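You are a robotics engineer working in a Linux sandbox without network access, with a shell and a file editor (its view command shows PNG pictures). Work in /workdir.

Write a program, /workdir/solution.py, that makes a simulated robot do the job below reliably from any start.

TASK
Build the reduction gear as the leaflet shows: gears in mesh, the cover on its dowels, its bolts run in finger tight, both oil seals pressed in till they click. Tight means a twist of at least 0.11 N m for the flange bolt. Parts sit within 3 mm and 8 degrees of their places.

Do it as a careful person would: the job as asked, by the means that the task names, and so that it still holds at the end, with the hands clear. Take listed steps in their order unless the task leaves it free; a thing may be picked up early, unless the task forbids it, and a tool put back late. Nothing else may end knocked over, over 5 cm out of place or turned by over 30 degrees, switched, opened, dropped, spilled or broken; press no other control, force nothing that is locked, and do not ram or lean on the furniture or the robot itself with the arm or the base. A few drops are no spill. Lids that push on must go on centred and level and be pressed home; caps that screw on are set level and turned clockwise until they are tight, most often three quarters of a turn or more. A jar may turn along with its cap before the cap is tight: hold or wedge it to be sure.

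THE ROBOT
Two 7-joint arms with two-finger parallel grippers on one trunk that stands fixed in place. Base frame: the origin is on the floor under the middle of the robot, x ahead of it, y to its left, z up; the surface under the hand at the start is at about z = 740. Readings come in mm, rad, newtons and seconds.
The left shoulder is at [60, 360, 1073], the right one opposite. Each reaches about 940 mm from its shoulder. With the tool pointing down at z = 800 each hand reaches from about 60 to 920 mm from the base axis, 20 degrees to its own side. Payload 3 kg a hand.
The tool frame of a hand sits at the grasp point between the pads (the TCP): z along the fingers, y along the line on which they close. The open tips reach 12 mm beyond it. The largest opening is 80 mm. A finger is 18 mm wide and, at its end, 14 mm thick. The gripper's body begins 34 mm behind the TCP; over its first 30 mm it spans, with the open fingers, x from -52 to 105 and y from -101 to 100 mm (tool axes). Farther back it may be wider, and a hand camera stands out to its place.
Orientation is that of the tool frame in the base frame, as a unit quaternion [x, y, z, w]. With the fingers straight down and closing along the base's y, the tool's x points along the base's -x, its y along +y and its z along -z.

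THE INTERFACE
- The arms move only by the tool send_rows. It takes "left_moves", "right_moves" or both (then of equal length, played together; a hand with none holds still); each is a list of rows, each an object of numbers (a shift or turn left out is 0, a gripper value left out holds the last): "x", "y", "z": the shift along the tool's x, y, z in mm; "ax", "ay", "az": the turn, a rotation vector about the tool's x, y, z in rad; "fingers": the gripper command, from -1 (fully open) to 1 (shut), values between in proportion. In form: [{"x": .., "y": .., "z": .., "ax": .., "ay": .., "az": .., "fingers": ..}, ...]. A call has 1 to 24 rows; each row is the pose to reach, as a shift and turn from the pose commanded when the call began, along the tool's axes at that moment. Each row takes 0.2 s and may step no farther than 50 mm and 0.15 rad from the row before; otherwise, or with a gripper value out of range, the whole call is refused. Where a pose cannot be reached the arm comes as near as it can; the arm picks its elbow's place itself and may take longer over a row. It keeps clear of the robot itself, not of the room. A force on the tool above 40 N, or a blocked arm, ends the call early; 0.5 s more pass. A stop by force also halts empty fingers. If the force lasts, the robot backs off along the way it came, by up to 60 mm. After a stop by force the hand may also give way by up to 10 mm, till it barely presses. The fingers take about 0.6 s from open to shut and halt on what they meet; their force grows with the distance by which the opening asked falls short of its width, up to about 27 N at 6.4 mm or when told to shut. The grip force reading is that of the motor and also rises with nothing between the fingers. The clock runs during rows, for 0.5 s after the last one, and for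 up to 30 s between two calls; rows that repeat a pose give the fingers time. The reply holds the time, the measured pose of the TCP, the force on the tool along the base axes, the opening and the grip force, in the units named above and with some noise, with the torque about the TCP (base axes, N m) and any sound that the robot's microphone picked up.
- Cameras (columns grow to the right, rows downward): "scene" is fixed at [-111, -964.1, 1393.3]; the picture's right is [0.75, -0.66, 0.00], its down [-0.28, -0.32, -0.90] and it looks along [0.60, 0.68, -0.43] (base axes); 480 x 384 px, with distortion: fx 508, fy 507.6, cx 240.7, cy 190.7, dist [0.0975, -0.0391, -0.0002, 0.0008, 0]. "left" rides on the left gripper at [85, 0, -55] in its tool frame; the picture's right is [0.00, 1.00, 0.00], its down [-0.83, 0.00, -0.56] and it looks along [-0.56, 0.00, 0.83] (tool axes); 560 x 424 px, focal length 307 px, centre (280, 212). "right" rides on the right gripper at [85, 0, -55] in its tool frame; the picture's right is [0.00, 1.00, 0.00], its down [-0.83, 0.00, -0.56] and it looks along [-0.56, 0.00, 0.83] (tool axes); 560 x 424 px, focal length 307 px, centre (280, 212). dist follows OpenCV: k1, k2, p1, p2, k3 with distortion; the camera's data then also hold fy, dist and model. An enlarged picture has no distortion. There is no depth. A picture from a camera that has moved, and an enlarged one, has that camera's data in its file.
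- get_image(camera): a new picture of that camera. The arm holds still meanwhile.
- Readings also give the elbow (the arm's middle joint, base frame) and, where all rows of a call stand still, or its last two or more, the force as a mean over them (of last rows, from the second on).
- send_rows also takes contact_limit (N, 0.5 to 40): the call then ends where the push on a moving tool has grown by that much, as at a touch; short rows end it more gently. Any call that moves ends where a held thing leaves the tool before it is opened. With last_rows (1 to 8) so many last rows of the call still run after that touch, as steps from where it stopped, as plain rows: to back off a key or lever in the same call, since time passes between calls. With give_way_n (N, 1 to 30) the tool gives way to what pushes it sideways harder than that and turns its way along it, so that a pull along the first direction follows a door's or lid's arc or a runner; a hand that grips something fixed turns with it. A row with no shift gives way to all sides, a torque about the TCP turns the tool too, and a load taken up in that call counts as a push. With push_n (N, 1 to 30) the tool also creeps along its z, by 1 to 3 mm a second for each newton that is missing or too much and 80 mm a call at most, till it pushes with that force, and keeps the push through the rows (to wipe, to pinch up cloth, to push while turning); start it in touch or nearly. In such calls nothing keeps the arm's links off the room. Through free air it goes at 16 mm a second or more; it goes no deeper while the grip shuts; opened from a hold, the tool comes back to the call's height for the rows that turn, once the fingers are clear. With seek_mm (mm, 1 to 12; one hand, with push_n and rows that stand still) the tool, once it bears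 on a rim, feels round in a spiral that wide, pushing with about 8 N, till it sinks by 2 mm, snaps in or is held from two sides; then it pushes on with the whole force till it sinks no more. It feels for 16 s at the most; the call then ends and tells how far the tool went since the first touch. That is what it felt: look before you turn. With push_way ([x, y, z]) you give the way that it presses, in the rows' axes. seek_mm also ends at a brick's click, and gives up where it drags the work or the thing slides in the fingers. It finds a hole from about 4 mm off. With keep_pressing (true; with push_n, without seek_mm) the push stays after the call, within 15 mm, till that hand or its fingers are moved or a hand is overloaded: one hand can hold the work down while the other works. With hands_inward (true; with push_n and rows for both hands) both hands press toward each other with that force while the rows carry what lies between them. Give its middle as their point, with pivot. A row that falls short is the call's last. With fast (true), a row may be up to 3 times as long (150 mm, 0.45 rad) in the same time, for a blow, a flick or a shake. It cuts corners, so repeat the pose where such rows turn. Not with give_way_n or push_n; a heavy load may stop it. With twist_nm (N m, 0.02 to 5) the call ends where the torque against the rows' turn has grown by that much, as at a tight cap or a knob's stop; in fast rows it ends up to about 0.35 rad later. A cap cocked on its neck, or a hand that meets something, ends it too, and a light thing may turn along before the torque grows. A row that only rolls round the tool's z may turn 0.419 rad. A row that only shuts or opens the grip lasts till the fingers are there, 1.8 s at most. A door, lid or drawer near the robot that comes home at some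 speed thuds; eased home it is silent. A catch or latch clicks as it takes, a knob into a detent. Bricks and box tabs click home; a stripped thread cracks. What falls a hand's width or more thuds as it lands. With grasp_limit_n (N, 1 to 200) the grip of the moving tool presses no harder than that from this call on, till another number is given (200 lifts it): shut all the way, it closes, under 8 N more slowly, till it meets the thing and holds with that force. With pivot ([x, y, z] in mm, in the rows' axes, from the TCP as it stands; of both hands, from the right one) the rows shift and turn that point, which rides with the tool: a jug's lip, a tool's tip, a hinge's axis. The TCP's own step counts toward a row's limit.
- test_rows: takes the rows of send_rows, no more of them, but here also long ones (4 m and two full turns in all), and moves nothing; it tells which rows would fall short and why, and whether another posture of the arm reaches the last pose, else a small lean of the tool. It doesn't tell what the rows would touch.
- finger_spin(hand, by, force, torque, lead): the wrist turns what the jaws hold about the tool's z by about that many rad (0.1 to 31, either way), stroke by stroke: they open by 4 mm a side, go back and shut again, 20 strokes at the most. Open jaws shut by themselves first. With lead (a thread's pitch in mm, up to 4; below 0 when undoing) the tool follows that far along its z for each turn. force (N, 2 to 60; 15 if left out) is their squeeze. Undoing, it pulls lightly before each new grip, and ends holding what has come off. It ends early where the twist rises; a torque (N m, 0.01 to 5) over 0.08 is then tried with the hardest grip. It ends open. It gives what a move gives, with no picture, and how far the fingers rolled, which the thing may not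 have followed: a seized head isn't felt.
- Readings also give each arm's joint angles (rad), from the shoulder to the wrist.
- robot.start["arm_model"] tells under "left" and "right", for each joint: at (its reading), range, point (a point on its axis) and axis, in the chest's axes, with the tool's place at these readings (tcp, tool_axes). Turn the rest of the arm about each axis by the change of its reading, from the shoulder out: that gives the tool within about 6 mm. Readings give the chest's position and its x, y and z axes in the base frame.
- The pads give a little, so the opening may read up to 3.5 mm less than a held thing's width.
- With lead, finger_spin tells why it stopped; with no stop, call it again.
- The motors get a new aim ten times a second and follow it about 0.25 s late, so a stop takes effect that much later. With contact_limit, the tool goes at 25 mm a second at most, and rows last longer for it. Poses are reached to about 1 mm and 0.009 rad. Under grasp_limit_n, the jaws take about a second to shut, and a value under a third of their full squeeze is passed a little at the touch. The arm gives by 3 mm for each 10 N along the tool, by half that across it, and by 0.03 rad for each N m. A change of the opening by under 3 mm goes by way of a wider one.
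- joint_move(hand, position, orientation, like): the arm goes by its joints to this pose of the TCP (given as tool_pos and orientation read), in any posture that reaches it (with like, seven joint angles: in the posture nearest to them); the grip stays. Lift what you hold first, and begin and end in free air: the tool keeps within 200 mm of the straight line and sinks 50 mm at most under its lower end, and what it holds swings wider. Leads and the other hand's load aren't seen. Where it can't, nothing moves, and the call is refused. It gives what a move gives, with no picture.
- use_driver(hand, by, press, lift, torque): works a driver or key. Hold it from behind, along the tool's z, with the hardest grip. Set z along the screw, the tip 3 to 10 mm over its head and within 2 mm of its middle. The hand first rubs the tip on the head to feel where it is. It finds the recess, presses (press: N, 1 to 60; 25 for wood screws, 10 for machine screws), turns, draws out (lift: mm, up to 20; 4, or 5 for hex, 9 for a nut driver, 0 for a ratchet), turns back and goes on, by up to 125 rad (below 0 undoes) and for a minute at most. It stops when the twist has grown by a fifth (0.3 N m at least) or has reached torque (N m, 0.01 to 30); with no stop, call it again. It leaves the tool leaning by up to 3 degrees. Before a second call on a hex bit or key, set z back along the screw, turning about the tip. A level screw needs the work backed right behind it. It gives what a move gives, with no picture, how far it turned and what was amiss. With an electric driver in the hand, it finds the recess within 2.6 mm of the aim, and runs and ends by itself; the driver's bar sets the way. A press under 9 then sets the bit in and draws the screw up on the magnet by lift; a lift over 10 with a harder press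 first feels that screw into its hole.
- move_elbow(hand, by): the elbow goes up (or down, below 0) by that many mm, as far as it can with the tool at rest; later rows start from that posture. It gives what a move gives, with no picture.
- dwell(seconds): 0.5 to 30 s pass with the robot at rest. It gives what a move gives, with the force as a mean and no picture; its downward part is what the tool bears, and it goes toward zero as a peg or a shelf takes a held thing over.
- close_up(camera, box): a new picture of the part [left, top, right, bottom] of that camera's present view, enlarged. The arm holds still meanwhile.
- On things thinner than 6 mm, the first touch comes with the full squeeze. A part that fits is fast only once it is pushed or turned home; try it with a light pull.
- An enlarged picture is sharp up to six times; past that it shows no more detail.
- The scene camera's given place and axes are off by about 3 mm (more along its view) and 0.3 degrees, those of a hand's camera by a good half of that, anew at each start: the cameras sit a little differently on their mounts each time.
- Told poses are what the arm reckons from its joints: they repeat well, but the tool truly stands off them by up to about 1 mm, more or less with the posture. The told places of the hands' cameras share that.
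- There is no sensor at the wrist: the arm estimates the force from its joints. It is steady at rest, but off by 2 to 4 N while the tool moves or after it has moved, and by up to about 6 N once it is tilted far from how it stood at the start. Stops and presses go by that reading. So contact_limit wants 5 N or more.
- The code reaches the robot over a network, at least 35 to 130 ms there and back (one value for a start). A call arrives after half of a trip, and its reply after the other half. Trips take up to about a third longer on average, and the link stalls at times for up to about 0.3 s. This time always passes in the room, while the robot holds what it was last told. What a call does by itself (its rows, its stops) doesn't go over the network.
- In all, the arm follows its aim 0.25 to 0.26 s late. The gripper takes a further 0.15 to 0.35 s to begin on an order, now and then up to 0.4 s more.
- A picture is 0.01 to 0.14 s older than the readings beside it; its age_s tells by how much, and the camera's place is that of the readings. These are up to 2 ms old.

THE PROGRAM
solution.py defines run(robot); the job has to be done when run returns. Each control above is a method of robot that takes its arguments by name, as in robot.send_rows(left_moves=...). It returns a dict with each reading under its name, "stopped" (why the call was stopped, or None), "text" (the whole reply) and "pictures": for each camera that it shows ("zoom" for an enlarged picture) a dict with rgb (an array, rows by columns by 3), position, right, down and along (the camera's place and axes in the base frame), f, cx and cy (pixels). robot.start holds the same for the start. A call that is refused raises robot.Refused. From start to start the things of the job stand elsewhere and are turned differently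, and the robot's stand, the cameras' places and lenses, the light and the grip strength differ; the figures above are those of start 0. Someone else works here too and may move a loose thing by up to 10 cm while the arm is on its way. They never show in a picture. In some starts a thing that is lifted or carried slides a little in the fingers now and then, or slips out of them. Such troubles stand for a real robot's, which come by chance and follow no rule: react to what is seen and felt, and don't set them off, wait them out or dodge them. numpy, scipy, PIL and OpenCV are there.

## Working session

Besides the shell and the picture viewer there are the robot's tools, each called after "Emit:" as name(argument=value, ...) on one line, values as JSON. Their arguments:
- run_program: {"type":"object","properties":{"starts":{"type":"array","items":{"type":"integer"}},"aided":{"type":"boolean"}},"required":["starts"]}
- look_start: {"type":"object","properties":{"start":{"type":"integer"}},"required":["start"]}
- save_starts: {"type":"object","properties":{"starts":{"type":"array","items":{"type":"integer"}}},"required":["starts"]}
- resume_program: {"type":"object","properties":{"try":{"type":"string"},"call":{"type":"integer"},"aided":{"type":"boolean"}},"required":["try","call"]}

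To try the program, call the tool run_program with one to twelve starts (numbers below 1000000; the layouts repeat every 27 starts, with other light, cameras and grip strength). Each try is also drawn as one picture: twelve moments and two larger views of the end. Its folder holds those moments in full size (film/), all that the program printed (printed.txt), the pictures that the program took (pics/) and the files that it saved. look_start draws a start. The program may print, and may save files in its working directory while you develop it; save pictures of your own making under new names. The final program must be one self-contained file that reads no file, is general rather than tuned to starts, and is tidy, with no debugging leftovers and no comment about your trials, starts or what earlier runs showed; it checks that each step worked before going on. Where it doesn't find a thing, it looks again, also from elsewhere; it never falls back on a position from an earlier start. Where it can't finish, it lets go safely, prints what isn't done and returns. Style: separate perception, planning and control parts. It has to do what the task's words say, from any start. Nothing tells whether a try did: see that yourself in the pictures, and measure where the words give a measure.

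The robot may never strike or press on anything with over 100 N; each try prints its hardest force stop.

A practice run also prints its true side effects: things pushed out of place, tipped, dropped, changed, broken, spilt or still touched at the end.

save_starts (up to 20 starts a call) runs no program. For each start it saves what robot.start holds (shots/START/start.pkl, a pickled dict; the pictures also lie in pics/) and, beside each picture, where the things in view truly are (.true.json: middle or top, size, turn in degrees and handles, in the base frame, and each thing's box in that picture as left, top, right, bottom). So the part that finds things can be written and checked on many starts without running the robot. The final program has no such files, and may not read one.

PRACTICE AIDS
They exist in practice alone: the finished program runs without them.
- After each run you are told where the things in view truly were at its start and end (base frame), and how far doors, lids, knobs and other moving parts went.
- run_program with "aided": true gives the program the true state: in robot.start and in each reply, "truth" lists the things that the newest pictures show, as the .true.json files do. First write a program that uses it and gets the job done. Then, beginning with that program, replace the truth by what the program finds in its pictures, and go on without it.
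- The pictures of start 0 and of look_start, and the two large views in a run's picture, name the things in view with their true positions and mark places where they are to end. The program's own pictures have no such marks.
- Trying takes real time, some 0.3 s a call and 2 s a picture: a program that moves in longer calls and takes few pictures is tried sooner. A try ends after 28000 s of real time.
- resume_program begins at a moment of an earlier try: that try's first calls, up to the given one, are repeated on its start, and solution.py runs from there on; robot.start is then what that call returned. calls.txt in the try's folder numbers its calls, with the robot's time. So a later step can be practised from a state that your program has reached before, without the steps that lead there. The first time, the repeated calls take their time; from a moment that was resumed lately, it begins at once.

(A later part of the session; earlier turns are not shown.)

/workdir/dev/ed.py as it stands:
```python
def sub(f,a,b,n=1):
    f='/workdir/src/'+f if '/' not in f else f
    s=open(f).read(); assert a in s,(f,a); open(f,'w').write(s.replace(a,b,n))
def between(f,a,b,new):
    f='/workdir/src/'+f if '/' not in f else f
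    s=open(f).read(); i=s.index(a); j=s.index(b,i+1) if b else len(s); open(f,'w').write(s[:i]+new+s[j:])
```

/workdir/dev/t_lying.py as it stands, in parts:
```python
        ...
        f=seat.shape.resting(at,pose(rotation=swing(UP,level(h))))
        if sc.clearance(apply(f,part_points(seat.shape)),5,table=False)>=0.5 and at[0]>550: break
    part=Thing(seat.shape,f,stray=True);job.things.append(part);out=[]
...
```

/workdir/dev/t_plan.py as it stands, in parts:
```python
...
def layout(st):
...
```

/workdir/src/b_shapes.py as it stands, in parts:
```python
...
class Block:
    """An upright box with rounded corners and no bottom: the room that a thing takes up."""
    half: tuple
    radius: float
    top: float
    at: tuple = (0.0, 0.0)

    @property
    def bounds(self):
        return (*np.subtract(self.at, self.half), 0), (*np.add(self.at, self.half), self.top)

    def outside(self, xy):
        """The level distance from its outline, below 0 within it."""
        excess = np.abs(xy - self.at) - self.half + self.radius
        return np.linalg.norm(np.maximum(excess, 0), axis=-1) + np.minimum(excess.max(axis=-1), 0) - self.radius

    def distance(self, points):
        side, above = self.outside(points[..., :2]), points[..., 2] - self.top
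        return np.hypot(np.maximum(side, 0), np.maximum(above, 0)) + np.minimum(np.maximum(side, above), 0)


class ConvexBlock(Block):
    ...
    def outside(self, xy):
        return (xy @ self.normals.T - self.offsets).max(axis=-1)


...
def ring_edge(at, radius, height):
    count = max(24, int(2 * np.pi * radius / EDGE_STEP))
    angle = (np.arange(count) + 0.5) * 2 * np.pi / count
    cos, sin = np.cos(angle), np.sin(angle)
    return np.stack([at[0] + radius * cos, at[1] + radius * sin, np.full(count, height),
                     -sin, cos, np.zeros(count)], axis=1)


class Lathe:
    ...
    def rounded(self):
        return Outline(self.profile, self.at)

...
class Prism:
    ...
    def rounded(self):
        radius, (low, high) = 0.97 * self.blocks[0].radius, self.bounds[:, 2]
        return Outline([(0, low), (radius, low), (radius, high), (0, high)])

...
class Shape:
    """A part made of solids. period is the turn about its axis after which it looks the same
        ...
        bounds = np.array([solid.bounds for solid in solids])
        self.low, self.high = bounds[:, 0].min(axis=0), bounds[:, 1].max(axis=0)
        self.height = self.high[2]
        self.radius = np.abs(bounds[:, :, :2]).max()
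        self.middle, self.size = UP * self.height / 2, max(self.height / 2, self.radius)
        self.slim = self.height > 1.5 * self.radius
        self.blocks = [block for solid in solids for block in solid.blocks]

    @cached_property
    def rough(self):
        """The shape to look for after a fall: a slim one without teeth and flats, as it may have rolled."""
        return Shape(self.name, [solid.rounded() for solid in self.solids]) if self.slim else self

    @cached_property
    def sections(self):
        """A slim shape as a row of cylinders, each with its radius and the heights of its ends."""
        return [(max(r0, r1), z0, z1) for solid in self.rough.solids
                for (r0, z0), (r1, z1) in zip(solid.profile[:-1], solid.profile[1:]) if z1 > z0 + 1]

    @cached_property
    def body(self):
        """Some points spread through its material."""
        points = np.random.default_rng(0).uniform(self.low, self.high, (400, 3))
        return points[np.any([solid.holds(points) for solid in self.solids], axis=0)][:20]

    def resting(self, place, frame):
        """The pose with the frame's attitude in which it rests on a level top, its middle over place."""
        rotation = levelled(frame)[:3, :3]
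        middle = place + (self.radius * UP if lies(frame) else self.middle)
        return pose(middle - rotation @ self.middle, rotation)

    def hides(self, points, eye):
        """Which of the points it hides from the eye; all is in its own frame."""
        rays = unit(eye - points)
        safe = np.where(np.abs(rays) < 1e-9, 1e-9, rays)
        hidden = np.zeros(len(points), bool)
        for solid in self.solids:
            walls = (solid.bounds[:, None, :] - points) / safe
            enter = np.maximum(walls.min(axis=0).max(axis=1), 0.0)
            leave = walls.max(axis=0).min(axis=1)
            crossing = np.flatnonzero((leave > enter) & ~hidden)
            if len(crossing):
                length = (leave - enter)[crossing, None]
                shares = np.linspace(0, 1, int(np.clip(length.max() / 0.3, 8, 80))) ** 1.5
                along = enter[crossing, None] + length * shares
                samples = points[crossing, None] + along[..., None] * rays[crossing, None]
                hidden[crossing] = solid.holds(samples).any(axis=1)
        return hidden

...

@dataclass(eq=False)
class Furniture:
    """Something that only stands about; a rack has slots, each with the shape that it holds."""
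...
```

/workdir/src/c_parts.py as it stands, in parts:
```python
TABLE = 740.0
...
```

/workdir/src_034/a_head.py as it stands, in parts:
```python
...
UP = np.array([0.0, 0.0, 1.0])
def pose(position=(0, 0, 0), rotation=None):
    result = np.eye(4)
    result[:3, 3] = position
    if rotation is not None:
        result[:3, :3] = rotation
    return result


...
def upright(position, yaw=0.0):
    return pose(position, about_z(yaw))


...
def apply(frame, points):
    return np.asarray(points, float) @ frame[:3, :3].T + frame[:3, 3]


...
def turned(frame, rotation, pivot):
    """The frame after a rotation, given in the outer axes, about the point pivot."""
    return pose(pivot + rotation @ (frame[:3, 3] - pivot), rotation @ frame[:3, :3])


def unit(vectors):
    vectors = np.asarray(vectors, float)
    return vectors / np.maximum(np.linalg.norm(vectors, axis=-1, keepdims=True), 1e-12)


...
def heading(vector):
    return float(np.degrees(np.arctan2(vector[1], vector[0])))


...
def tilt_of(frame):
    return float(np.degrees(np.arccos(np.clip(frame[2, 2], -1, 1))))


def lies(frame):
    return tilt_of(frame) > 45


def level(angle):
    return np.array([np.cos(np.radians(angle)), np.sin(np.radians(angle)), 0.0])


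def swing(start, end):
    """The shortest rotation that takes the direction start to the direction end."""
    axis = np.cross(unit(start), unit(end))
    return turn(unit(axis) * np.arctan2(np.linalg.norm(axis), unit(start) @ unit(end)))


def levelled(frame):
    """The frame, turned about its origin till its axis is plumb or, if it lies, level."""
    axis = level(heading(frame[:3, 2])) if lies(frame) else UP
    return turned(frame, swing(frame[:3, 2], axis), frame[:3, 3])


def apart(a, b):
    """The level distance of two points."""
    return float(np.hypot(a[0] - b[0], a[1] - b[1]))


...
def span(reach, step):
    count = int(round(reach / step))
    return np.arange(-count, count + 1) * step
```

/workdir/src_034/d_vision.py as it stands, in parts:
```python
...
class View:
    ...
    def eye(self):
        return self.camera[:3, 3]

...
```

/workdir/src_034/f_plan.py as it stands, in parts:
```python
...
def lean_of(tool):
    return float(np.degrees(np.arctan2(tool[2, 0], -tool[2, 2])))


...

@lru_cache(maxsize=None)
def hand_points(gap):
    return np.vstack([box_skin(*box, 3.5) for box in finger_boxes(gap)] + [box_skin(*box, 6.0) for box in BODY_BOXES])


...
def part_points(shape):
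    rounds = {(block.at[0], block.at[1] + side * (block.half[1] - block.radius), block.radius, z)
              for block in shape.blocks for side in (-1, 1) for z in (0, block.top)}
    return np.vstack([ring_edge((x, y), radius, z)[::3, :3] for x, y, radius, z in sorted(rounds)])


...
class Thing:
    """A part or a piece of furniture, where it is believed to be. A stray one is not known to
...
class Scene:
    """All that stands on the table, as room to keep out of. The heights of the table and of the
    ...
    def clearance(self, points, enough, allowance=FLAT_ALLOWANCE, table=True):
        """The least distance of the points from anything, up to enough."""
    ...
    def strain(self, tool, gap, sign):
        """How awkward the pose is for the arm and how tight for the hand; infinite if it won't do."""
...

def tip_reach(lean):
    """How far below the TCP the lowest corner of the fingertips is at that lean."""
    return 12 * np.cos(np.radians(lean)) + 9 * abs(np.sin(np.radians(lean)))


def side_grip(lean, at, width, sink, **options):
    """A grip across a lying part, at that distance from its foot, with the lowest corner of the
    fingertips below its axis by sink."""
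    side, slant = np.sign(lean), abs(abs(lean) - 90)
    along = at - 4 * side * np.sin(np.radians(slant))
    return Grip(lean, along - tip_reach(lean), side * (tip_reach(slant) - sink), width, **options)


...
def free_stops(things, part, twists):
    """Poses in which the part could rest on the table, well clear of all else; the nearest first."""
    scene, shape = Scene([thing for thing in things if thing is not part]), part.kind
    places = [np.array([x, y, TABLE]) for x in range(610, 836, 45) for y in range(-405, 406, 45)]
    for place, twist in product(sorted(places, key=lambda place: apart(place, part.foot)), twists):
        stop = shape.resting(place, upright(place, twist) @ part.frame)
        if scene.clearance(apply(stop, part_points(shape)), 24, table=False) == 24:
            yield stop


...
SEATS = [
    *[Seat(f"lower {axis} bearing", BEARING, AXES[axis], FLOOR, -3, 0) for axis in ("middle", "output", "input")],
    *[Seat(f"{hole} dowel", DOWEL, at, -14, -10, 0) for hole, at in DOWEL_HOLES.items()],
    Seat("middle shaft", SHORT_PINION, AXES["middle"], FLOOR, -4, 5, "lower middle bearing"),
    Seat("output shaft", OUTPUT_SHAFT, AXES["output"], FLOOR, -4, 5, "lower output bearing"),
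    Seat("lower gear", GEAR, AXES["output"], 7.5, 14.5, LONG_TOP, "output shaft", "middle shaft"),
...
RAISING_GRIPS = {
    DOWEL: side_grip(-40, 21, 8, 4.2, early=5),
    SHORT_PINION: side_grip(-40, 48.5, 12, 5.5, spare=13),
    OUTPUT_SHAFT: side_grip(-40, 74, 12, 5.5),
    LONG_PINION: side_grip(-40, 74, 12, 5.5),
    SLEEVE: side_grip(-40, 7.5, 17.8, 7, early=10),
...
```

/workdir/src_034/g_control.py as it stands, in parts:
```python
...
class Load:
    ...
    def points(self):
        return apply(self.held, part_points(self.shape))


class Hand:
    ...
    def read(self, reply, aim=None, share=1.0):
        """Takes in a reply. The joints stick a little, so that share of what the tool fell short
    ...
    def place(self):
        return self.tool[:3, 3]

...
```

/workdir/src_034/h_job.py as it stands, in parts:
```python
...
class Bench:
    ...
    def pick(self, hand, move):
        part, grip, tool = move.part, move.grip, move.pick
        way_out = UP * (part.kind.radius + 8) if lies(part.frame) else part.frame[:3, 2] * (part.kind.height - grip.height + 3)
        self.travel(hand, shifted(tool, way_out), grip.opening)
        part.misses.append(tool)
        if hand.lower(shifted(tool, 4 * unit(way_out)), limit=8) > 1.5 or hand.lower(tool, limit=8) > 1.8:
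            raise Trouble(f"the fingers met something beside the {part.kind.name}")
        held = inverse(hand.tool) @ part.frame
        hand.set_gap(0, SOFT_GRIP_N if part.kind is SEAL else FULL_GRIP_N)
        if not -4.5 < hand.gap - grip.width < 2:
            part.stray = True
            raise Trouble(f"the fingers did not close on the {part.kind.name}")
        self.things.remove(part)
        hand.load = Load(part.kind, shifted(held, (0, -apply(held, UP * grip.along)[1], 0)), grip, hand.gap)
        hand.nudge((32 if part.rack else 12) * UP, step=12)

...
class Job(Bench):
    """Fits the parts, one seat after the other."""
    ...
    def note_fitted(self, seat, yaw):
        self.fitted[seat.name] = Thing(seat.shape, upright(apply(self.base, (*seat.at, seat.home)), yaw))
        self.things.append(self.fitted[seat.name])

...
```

```bash
cd /workdir; python - <<'E'
exec(open('dev/ed.py').read())
between('b_shapes.py','    @cached_property\n    def rough','    def hides','''    @cached_property
    def rough(self):
        """The shape to look for after a fall: a slim one without teeth and flats, as it may have rolled."""
        return Shape(self.name, [solid.rounded() for solid in self.solids]) if self.slim else self

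    @cached_property
    def sections(self):
        """A round shape as a row of cylinders, each with its radius and the heights of its ends."""
        profiles = [solid.rounded().profile for solid in self.solids]
        return [(max(r0, r1), z0, z1) for profile in profiles
                for (r0, z0), (r1, z1) in zip(profile[:-1], profile[1:]) if z1 > z0 + 1]

    @cached_property
    def skin(self):
        """Points round its outside."""
        if self.slim:
            rings = {(0, 0, radius, z) for radius, low, high in self.sections
                     for z in np.linspace(low, high, int((high - low) / 12) + 2)}
        else:
            rings = {(block.at[0], block.at[1] + side * (block.half[1] - block.radius), block.radius, z)
                     for block in self.blocks for side in (-1, 1) for z in (0, block.top)}
        return np.vstack([ring_edge((x, y), radius, z)[::3, :3] for x, y, radius, z in sorted(rings)])

    def resting(self, place, frame):
        """The pose in which it settles from the frame's attitude on a level top, its middle over place."""
        tilts = np.radians(np.arange(60, 120, 0.5) if lies(frame) else [0.0])
        radii, heights = np.hypot(*self.skin[:, :2].T), self.skin[:, 2] - self.height / 2
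        rises = (np.outer(np.sin(tilts), radii) - np.outer(np.cos(tilts), heights)).max(axis=1)
        tilt, axis = tilts[rises.argmin()], frame[:3, 2]
        rotation = swing(axis, np.sin(tilt) * level(heading(axis)) + np.cos(tilt) * UP) @ frame[:3, :3]
        return pose(place + rises.min() * UP - rotation @ self.middle, rotation)

''')
between('a_head.py','def levelled','def apart','''def levelled(frame):
    """The frame, turned about its origin till its axis is plumb."""
    return turned(frame, swing(frame[:3, 2], UP), frame[:3, 3])


''')
between('f_plan.py','@lru_cache(maxsize=None)\ndef part_points','@dataclass(eq=False)\nclass Thing','')
sub('f_plan.py','apply(stop, part_points(shape))','apply(stop, shape.skin)')
sub('g_control.py','part_points(self.shape)','self.shape.skin')
sub('f_plan.py','''    @property
    def opening(self):''','''    @property
    def centre(self):
        """The point of the part's axis that lies between the pads."""
        return self.along * UP

    @property
    def opening(self):''')
sub('f_plan.py','''def tip_reach(lean):''','''class EndGrip(Grip):
    """A grip on the two ends of a lying part; its height counts from the part's axis."""

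    @property
    def centre(self):
        return self.width / 2 * UP

    def tool(self, frame, azimuth):
        axis, side = frame[:3, 2], unit(np.cross(frame[:3, 2], UP))
        across = pose(apply(frame, self.centre), np.array([side, axis, np.cross(side, axis)]).T)
        return across @ super().tool(np.eye(4), azimuth)

    def azimuths(self, frame):
        return 0, 180


def tip_reach(lean):''')
sub('h_job.py','-apply(held, UP * grip.along)[1]','-apply(held, grip.centre)[1]')
E
sed -i 's/part_points(seat.shape)/seat.shape.skin/' dev/t_lying.py
cat > dev/t_raise.py <<'E'
from t_plan import *
B,things=layout(3)
for i,at,sinks in ((5,48.5,(5.5,3)),(10,74,(5.5,)),(6,74,(5.5,)),(15,43,(6,)),(3,21,(4.2,))):
    seat=SEATS[i];job=Job.__new__(Job);job.things=things[:3];job.base=B;job.fitted={}
    for s in SEATS[:i]: job.note_fitted(s,0)
    sh=seat.shape;g0=RAISING_GRIPS[sh];f=sh.resting(np.array([700,250,TABLE]),pose(rotation=swing(UP,level(205))))
    print(sh.name,'tilt',tilt_of(f),apply(f,sh.middle))
    here=Scene([Thing(sh,f)])
    for sink in sinks:
      for lean in (-32,-36,-40,-44,-48,-52,-56):
        row=[]
        for early in sorted({g0.early,g0.early+4}):
            g=side_grip(lean,at,g0.width,sink,spare=g0.spare,slack=g0.slack,early=early)
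            end=upright(apply(B,(*seat.at,seat.release+early)));there=Scene(job.things+[Thing(sh,end)])
            for sign in (1,-1):
                az=span(180,4);s=np.array([there.strain(g.tool(end,a),g.loose+2,sign) for a in az]);row.append(f'e{early} {sign}: {s.min():.0f}@{az[s.argmin()]} n{(s<60).sum()}')
        t=g.tool(f,g.azimuths(f)[0])
        print('  sink',sink,'lean',lean,'pick lean %.0f strain %.0f room %.1f'%(lean_of(t),here.strain(t,g.opening,1),here.clearance(apply(t,hand_points(g.opening)),9,allowance=0)),row)
E
cd dev; python t_raise.py
```

```text
short pinion shaft tilt 104.5 [700.   250.   752.48]
  sink 5.5 lean -32 pick lean 72 strain inf room -18.7 ['e0.0 1: 21@88 n25', 'e0.0 -1: 21@-88 n25', 'e4.0 1: 21@88 n25', 'e4.0 -1: 21@-88 n25']
  sink 5.5 lean -36 pick lean 68 strain inf room -13.5 ['e0.0 1: 21@88 n25', 'e0.0 -1: 21@-88 n25', 'e4.0 1: 21@88 n25', 'e4.0 -1: 21@-88 n25']
  sink 5.5 lean -40 pick lean 64 strain inf room -8.3 ['e0.0 1: 23@84 n25', 'e0.0 -1: 23@-84 n25', 'e4.0 1: 22@84 n25', 'e4.0 -1: 22@-84 n25']
  sink 5.5 lean -44 pick lean 60 strain inf room -2.9 ['e0.0 1: 26@84 n25', 'e0.0 -1: 26@-84 n25', 'e4.0 1: 25@84 n25', 'e4.0 -1: 25@-84 n25']
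  sink 5.5 lean -48 pick lean 56 strain inf room 1.3 ['e0.0 1: 29@84 n13', 'e0.0 -1: 29@-84 n13', 'e4.0 1: 28@84 n13', 'e4.0 -1: 28@-84 n13']
  sink 5.5 lean -52 pick lean 52 strain inf room 1.1 ['e0.0 1: 31@84 n12', 'e0.0 -1: 33@-104 n6', 'e4.0 1: 31@84 n12', 'e4.0 -1: 31@-84 n12']
  sink 5.5 lean -56 pick lean 48 strain inf room 0.9 ['e0.0 1: 103@168 n0', 'e0.0 -1: 103@-168 n0', 'e4.0 1: 101@164 n0', 'e4.0 -1: 101@-164 n0']
  sink 3 lean -32 pick lean 72 strain inf room -16.3 ['e0.0 1: 21@88 n25', 'e0.0 -1: 21@-88 n25', 'e4.0 1: 21@88 n26', 'e4.0 -1: 21@-88 n26']
  sink 3 lean -36 pick lean 68 strain inf room -11.1 ['e0.0 1: 21@88 n25', 'e0.0 -1: 21@-88 n25', 'e4.0 1: 21@84 n25', 'e4.0 -1: 21@-84 n25']
  sink 3 lean -40 pick lean 64 strain inf room -5.8 ['e0.0 1: 20@84 n25', 'e0.0 -1: 20@-84 n25', 'e4.0 1: 20@84 n25', 'e4.0 -1: 20@-84 n25']
  sink 3 lean -44 pick lean 60 strain inf room -0.5 ['e0.0 1: 20@84 n25', 'e0.0 -1: 20@-84 n25', 'e4.0 1: 20@84 n25', 'e4.0 -1: 20@-84 n25']
  sink 3 lean -48 pick lean 56 strain inf room 3.7 ['e0.0 1: 20@84 n20', 'e0.0 -1: 20@-84 n20', 'e4.0 1: 20@84 n20', 'e4.0 -1: 20@-84 n20']
  sink 3 lean -52 pick lean 52 strain inf room 3.5 ['e0.0 1: 21@84 n12', 'e0.0 -1: 21@-84 n12', 'e4.0 1: 21@84 n12', 'e4.0 -1: 21@-84 n12']
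  sink 3 lean -56 pick lean 48 strain inf room 3.3 ['e0.0 1: 94@164 n0', 'e0.0 -1: 94@-164 n0', 'e4.0 1: 94@164 n0', 'e4.0 -1: 94@-164 n0']
long pinion shaft tilt 98.5 [700.   250.   752.59]
  sink 5.5 lean -32 pick lean 67 strain inf room -9.7 ['e0.0 1: 20@80 n29', 'e0.0 -1: 24@-112 n18', 'e4.0 1: 20@80 n29', 'e4.0 -1: 24@-112 n18']
  sink 5.5 lean -36 pick lean 63 strain inf room -4.3 ['e0.0 1: 20@80 n29', 'e0.0 -1: 24@-112 n18', 'e4.0 1: 20@80 n29', 'e4.0 -1: 24@-112 n18']
  sink 5.5 lean -40 pick lean 59 strain inf room 1.1 ['e0.0 1: 20@80 n29', 'e0.0 -1: 24@-112 n17', 'e4.0 1: 20@80 n29', 'e4.0 -1: 24@-112 n17']
  sink 5.5 lean -44 pick lean 55 strain inf room 2.6 ['e0.0 1: 20@80 n29', 'e0.0 -1: 24@-112 n14', 'e4.0 1: 20@80 n29', 'e4.0 -1: 24@-112 n17']
  sink 5.5 lean -48 pick lean 51 strain inf room 2.5 ['e0.0 1: 20@80 n19', 'e0.0 -1: 24@-116 n11', 'e4.0 1: 20@80 n21', 'e4.0 -1: 24@-116 n14']
  sink 5.5 lean -52 pick lean 46 strain inf room 2.4 ['e0.0 1: 20@80 n13', 'e0.0 -1: 31@-120 n4', 'e4.0 1: 20@80 n13', 'e4.0 -1: 25@-116 n6']
  sink 5.5 lean -56 pick lean 43 strain inf room 2.3 ['e0.0 1: 20@80 n13', 'e0.0 -1: 75@-156 n0', 'e4.0 1: 20@80 n13', 'e4.0 -1: 38@-120 n1']
output shaft tilt 93.0 [700.   250.   748.34]
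  sink 5.5 lean -32 pick lean 61 strain inf room -3.7 ['e0.0 1: 22@92 n24', 'e0.0 -1: 20@-80 n29', 'e4.0 1: 22@92 n24', 'e4.0 -1: 20@-80 n29']
  sink 5.5 lean -36 pick lean 57 strain inf room 1.3 ['e0.0 1: 22@92 n24', 'e0.0 -1: 20@-80 n29', 'e4.0 1: 22@92 n24', 'e4.0 -1: 20@-80 n29']
  sink 5.5 lean -40 pick lean 53 strain inf room 1.3 ['e0.0 1: 22@92 n24', 'e0.0 -1: 20@-80 n29', 'e4.0 1: 22@88 n24', 'e4.0 -1: 20@-80 n29']
  sink 5.5 lean -44 pick lean 49 strain inf room 1.2 ['e0.0 1: 21@88 n24', 'e0.0 -1: 20@-80 n29', 'e4.0 1: 21@88 n25', 'e4.0 -1: 20@-80 n29']
  sink 5.5 lean -48 pick lean 45 strain inf room 1.2 ['e0.0 1: 21@88 n24', 'e0.0 -1: 20@-80 n19', 'e4.0 1: 21@88 n25', 'e4.0 -1: 20@-80 n21']
  sink 5.5 lean -52 pick lean 41 strain inf room 1.2 ['e0.0 1: 24@108 n16', 'e0.0 -1: 20@-80 n13', 'e4.0 1: 21@88 n18', 'e4.0 -1: 20@-80 n13']
  sink 5.5 lean -56 pick lean 37 strain inf room 1.1 ['e0.0 1: 24@108 n4', 'e0.0 -1: 20@-80 n13', 'e4.0 1: 24@108 n9', 'e4.0 -1: 20@-80 n13']
bolt tilt 85.0 [700.   250.   746.65]
  sink 6 lean -32 pick lean 53 strain inf room 1.2 ['e36 1: 22@116 n13', 'e36 -1: 15@-76 n30', 'e40 1: 22@112 n17', 'e40 -1: 15@-76 n31']
  sink 6 lean -36 pick lean 49 strain inf room 1.3 ['e36 1: 24@128 n9', 'e36 -1: 15@-76 n30', 'e40 1: 24@128 n16', 'e40 -1: 15@-76 n30']
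  sink 6 lean -40 pick lean 45 strain inf room 1.3 ['e36 1: 24@128 n8', 'e36 -1: 15@-76 n30', 'e40 1: 24@128 n12', 'e40 -1: 15@-76 n30']
  sink 6 lean -44 pick lean 41 strain inf room 1.4 ['e36 1: 30@164 n8', 'e36 -1: 15@-76 n29', 'e40 1: 24@128 n9', 'e40 -1: 15@-76 n29']
  sink 6 lean -48 pick lean 37 strain 63 room 1.5 ['e36 1: 30@164 n6', 'e36 -1: 15@-76 n21', 'e40 1: 25@132 n8', 'e40 -1: 15@-76 n22']
  sink 6 lean -52 pick lean 33 strain 2 room 1.6 ['e36 1: 32@172 n3', 'e36 -1: 15@-80 n15', 'e40 1: 31@168 n4', 'e40 -1: 15@-80 n15']
  sink 6 lean -56 pick lean 29 strain 2 room 1.6 ['e36 1: 68@164 n0', 'e36 -1: 15@-80 n14', 'e40 1: 66@160 n0', 'e40 -1: 15@-80 n14']
dowel tilt 90.0 [700. 250. 744.]
  sink 4.2 lean -32 pick lean 58 strain inf room -1.2 ['e5 1: 20@80 n27', 'e5 -1: inf@-180 n0', 'e9 1: 20@80 n29', 'e9 -1: 32@-152 n8']
  sink 4.2 lean -36 pick lean 54 strain inf room -0.2 ['e5 1: 20@80 n27', 'e5 -1: inf@-180 n0', 'e9 1: 20@80 n29', 'e9 -1: 33@-160 n5']
  sink 4.2 lean -40 pick lean 50 strain inf room -0.2 ['e5 1: 20@80 n25', 'e5 -1: inf@-180 n0', 'e9 1: 20@80 n29', 'e9 -1: 33@-160 n4']
  sink 4.2 lean -44 pick lean 46 strain inf room -0.2 ['e5 1: inf@-180 n0', 'e5 -1: inf@-180 n0', 'e9 1: 20@80 n23', 'e9 -1: 33@-160 n4']
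  sink 4.2 lean -48 pick lean 42 strain inf room -0.2 ['e5 1: inf@-180 n0', 'e5 -1: inf@-180 n0', 'e9 1: inf@-180 n0', 'e9 -1: inf@-180 n0']
  sink 4.2 lean -52 pick lean 38 strain inf room -0.2 ['e5 1: inf@-180 n0', 'e5 -1: inf@-180 n0', 'e9 1: inf@-180 n0', 'e9 -1: inf@-180 n0']
  sink 4.2 lean -56 pick lean 34 strain 10 room -0.2 ['e5 1: inf@-180 n0', 'e5 -1: inf@-180 n0', 'e9 1: inf@-180 n0', 'e9 -1: inf@-180 n0']
```

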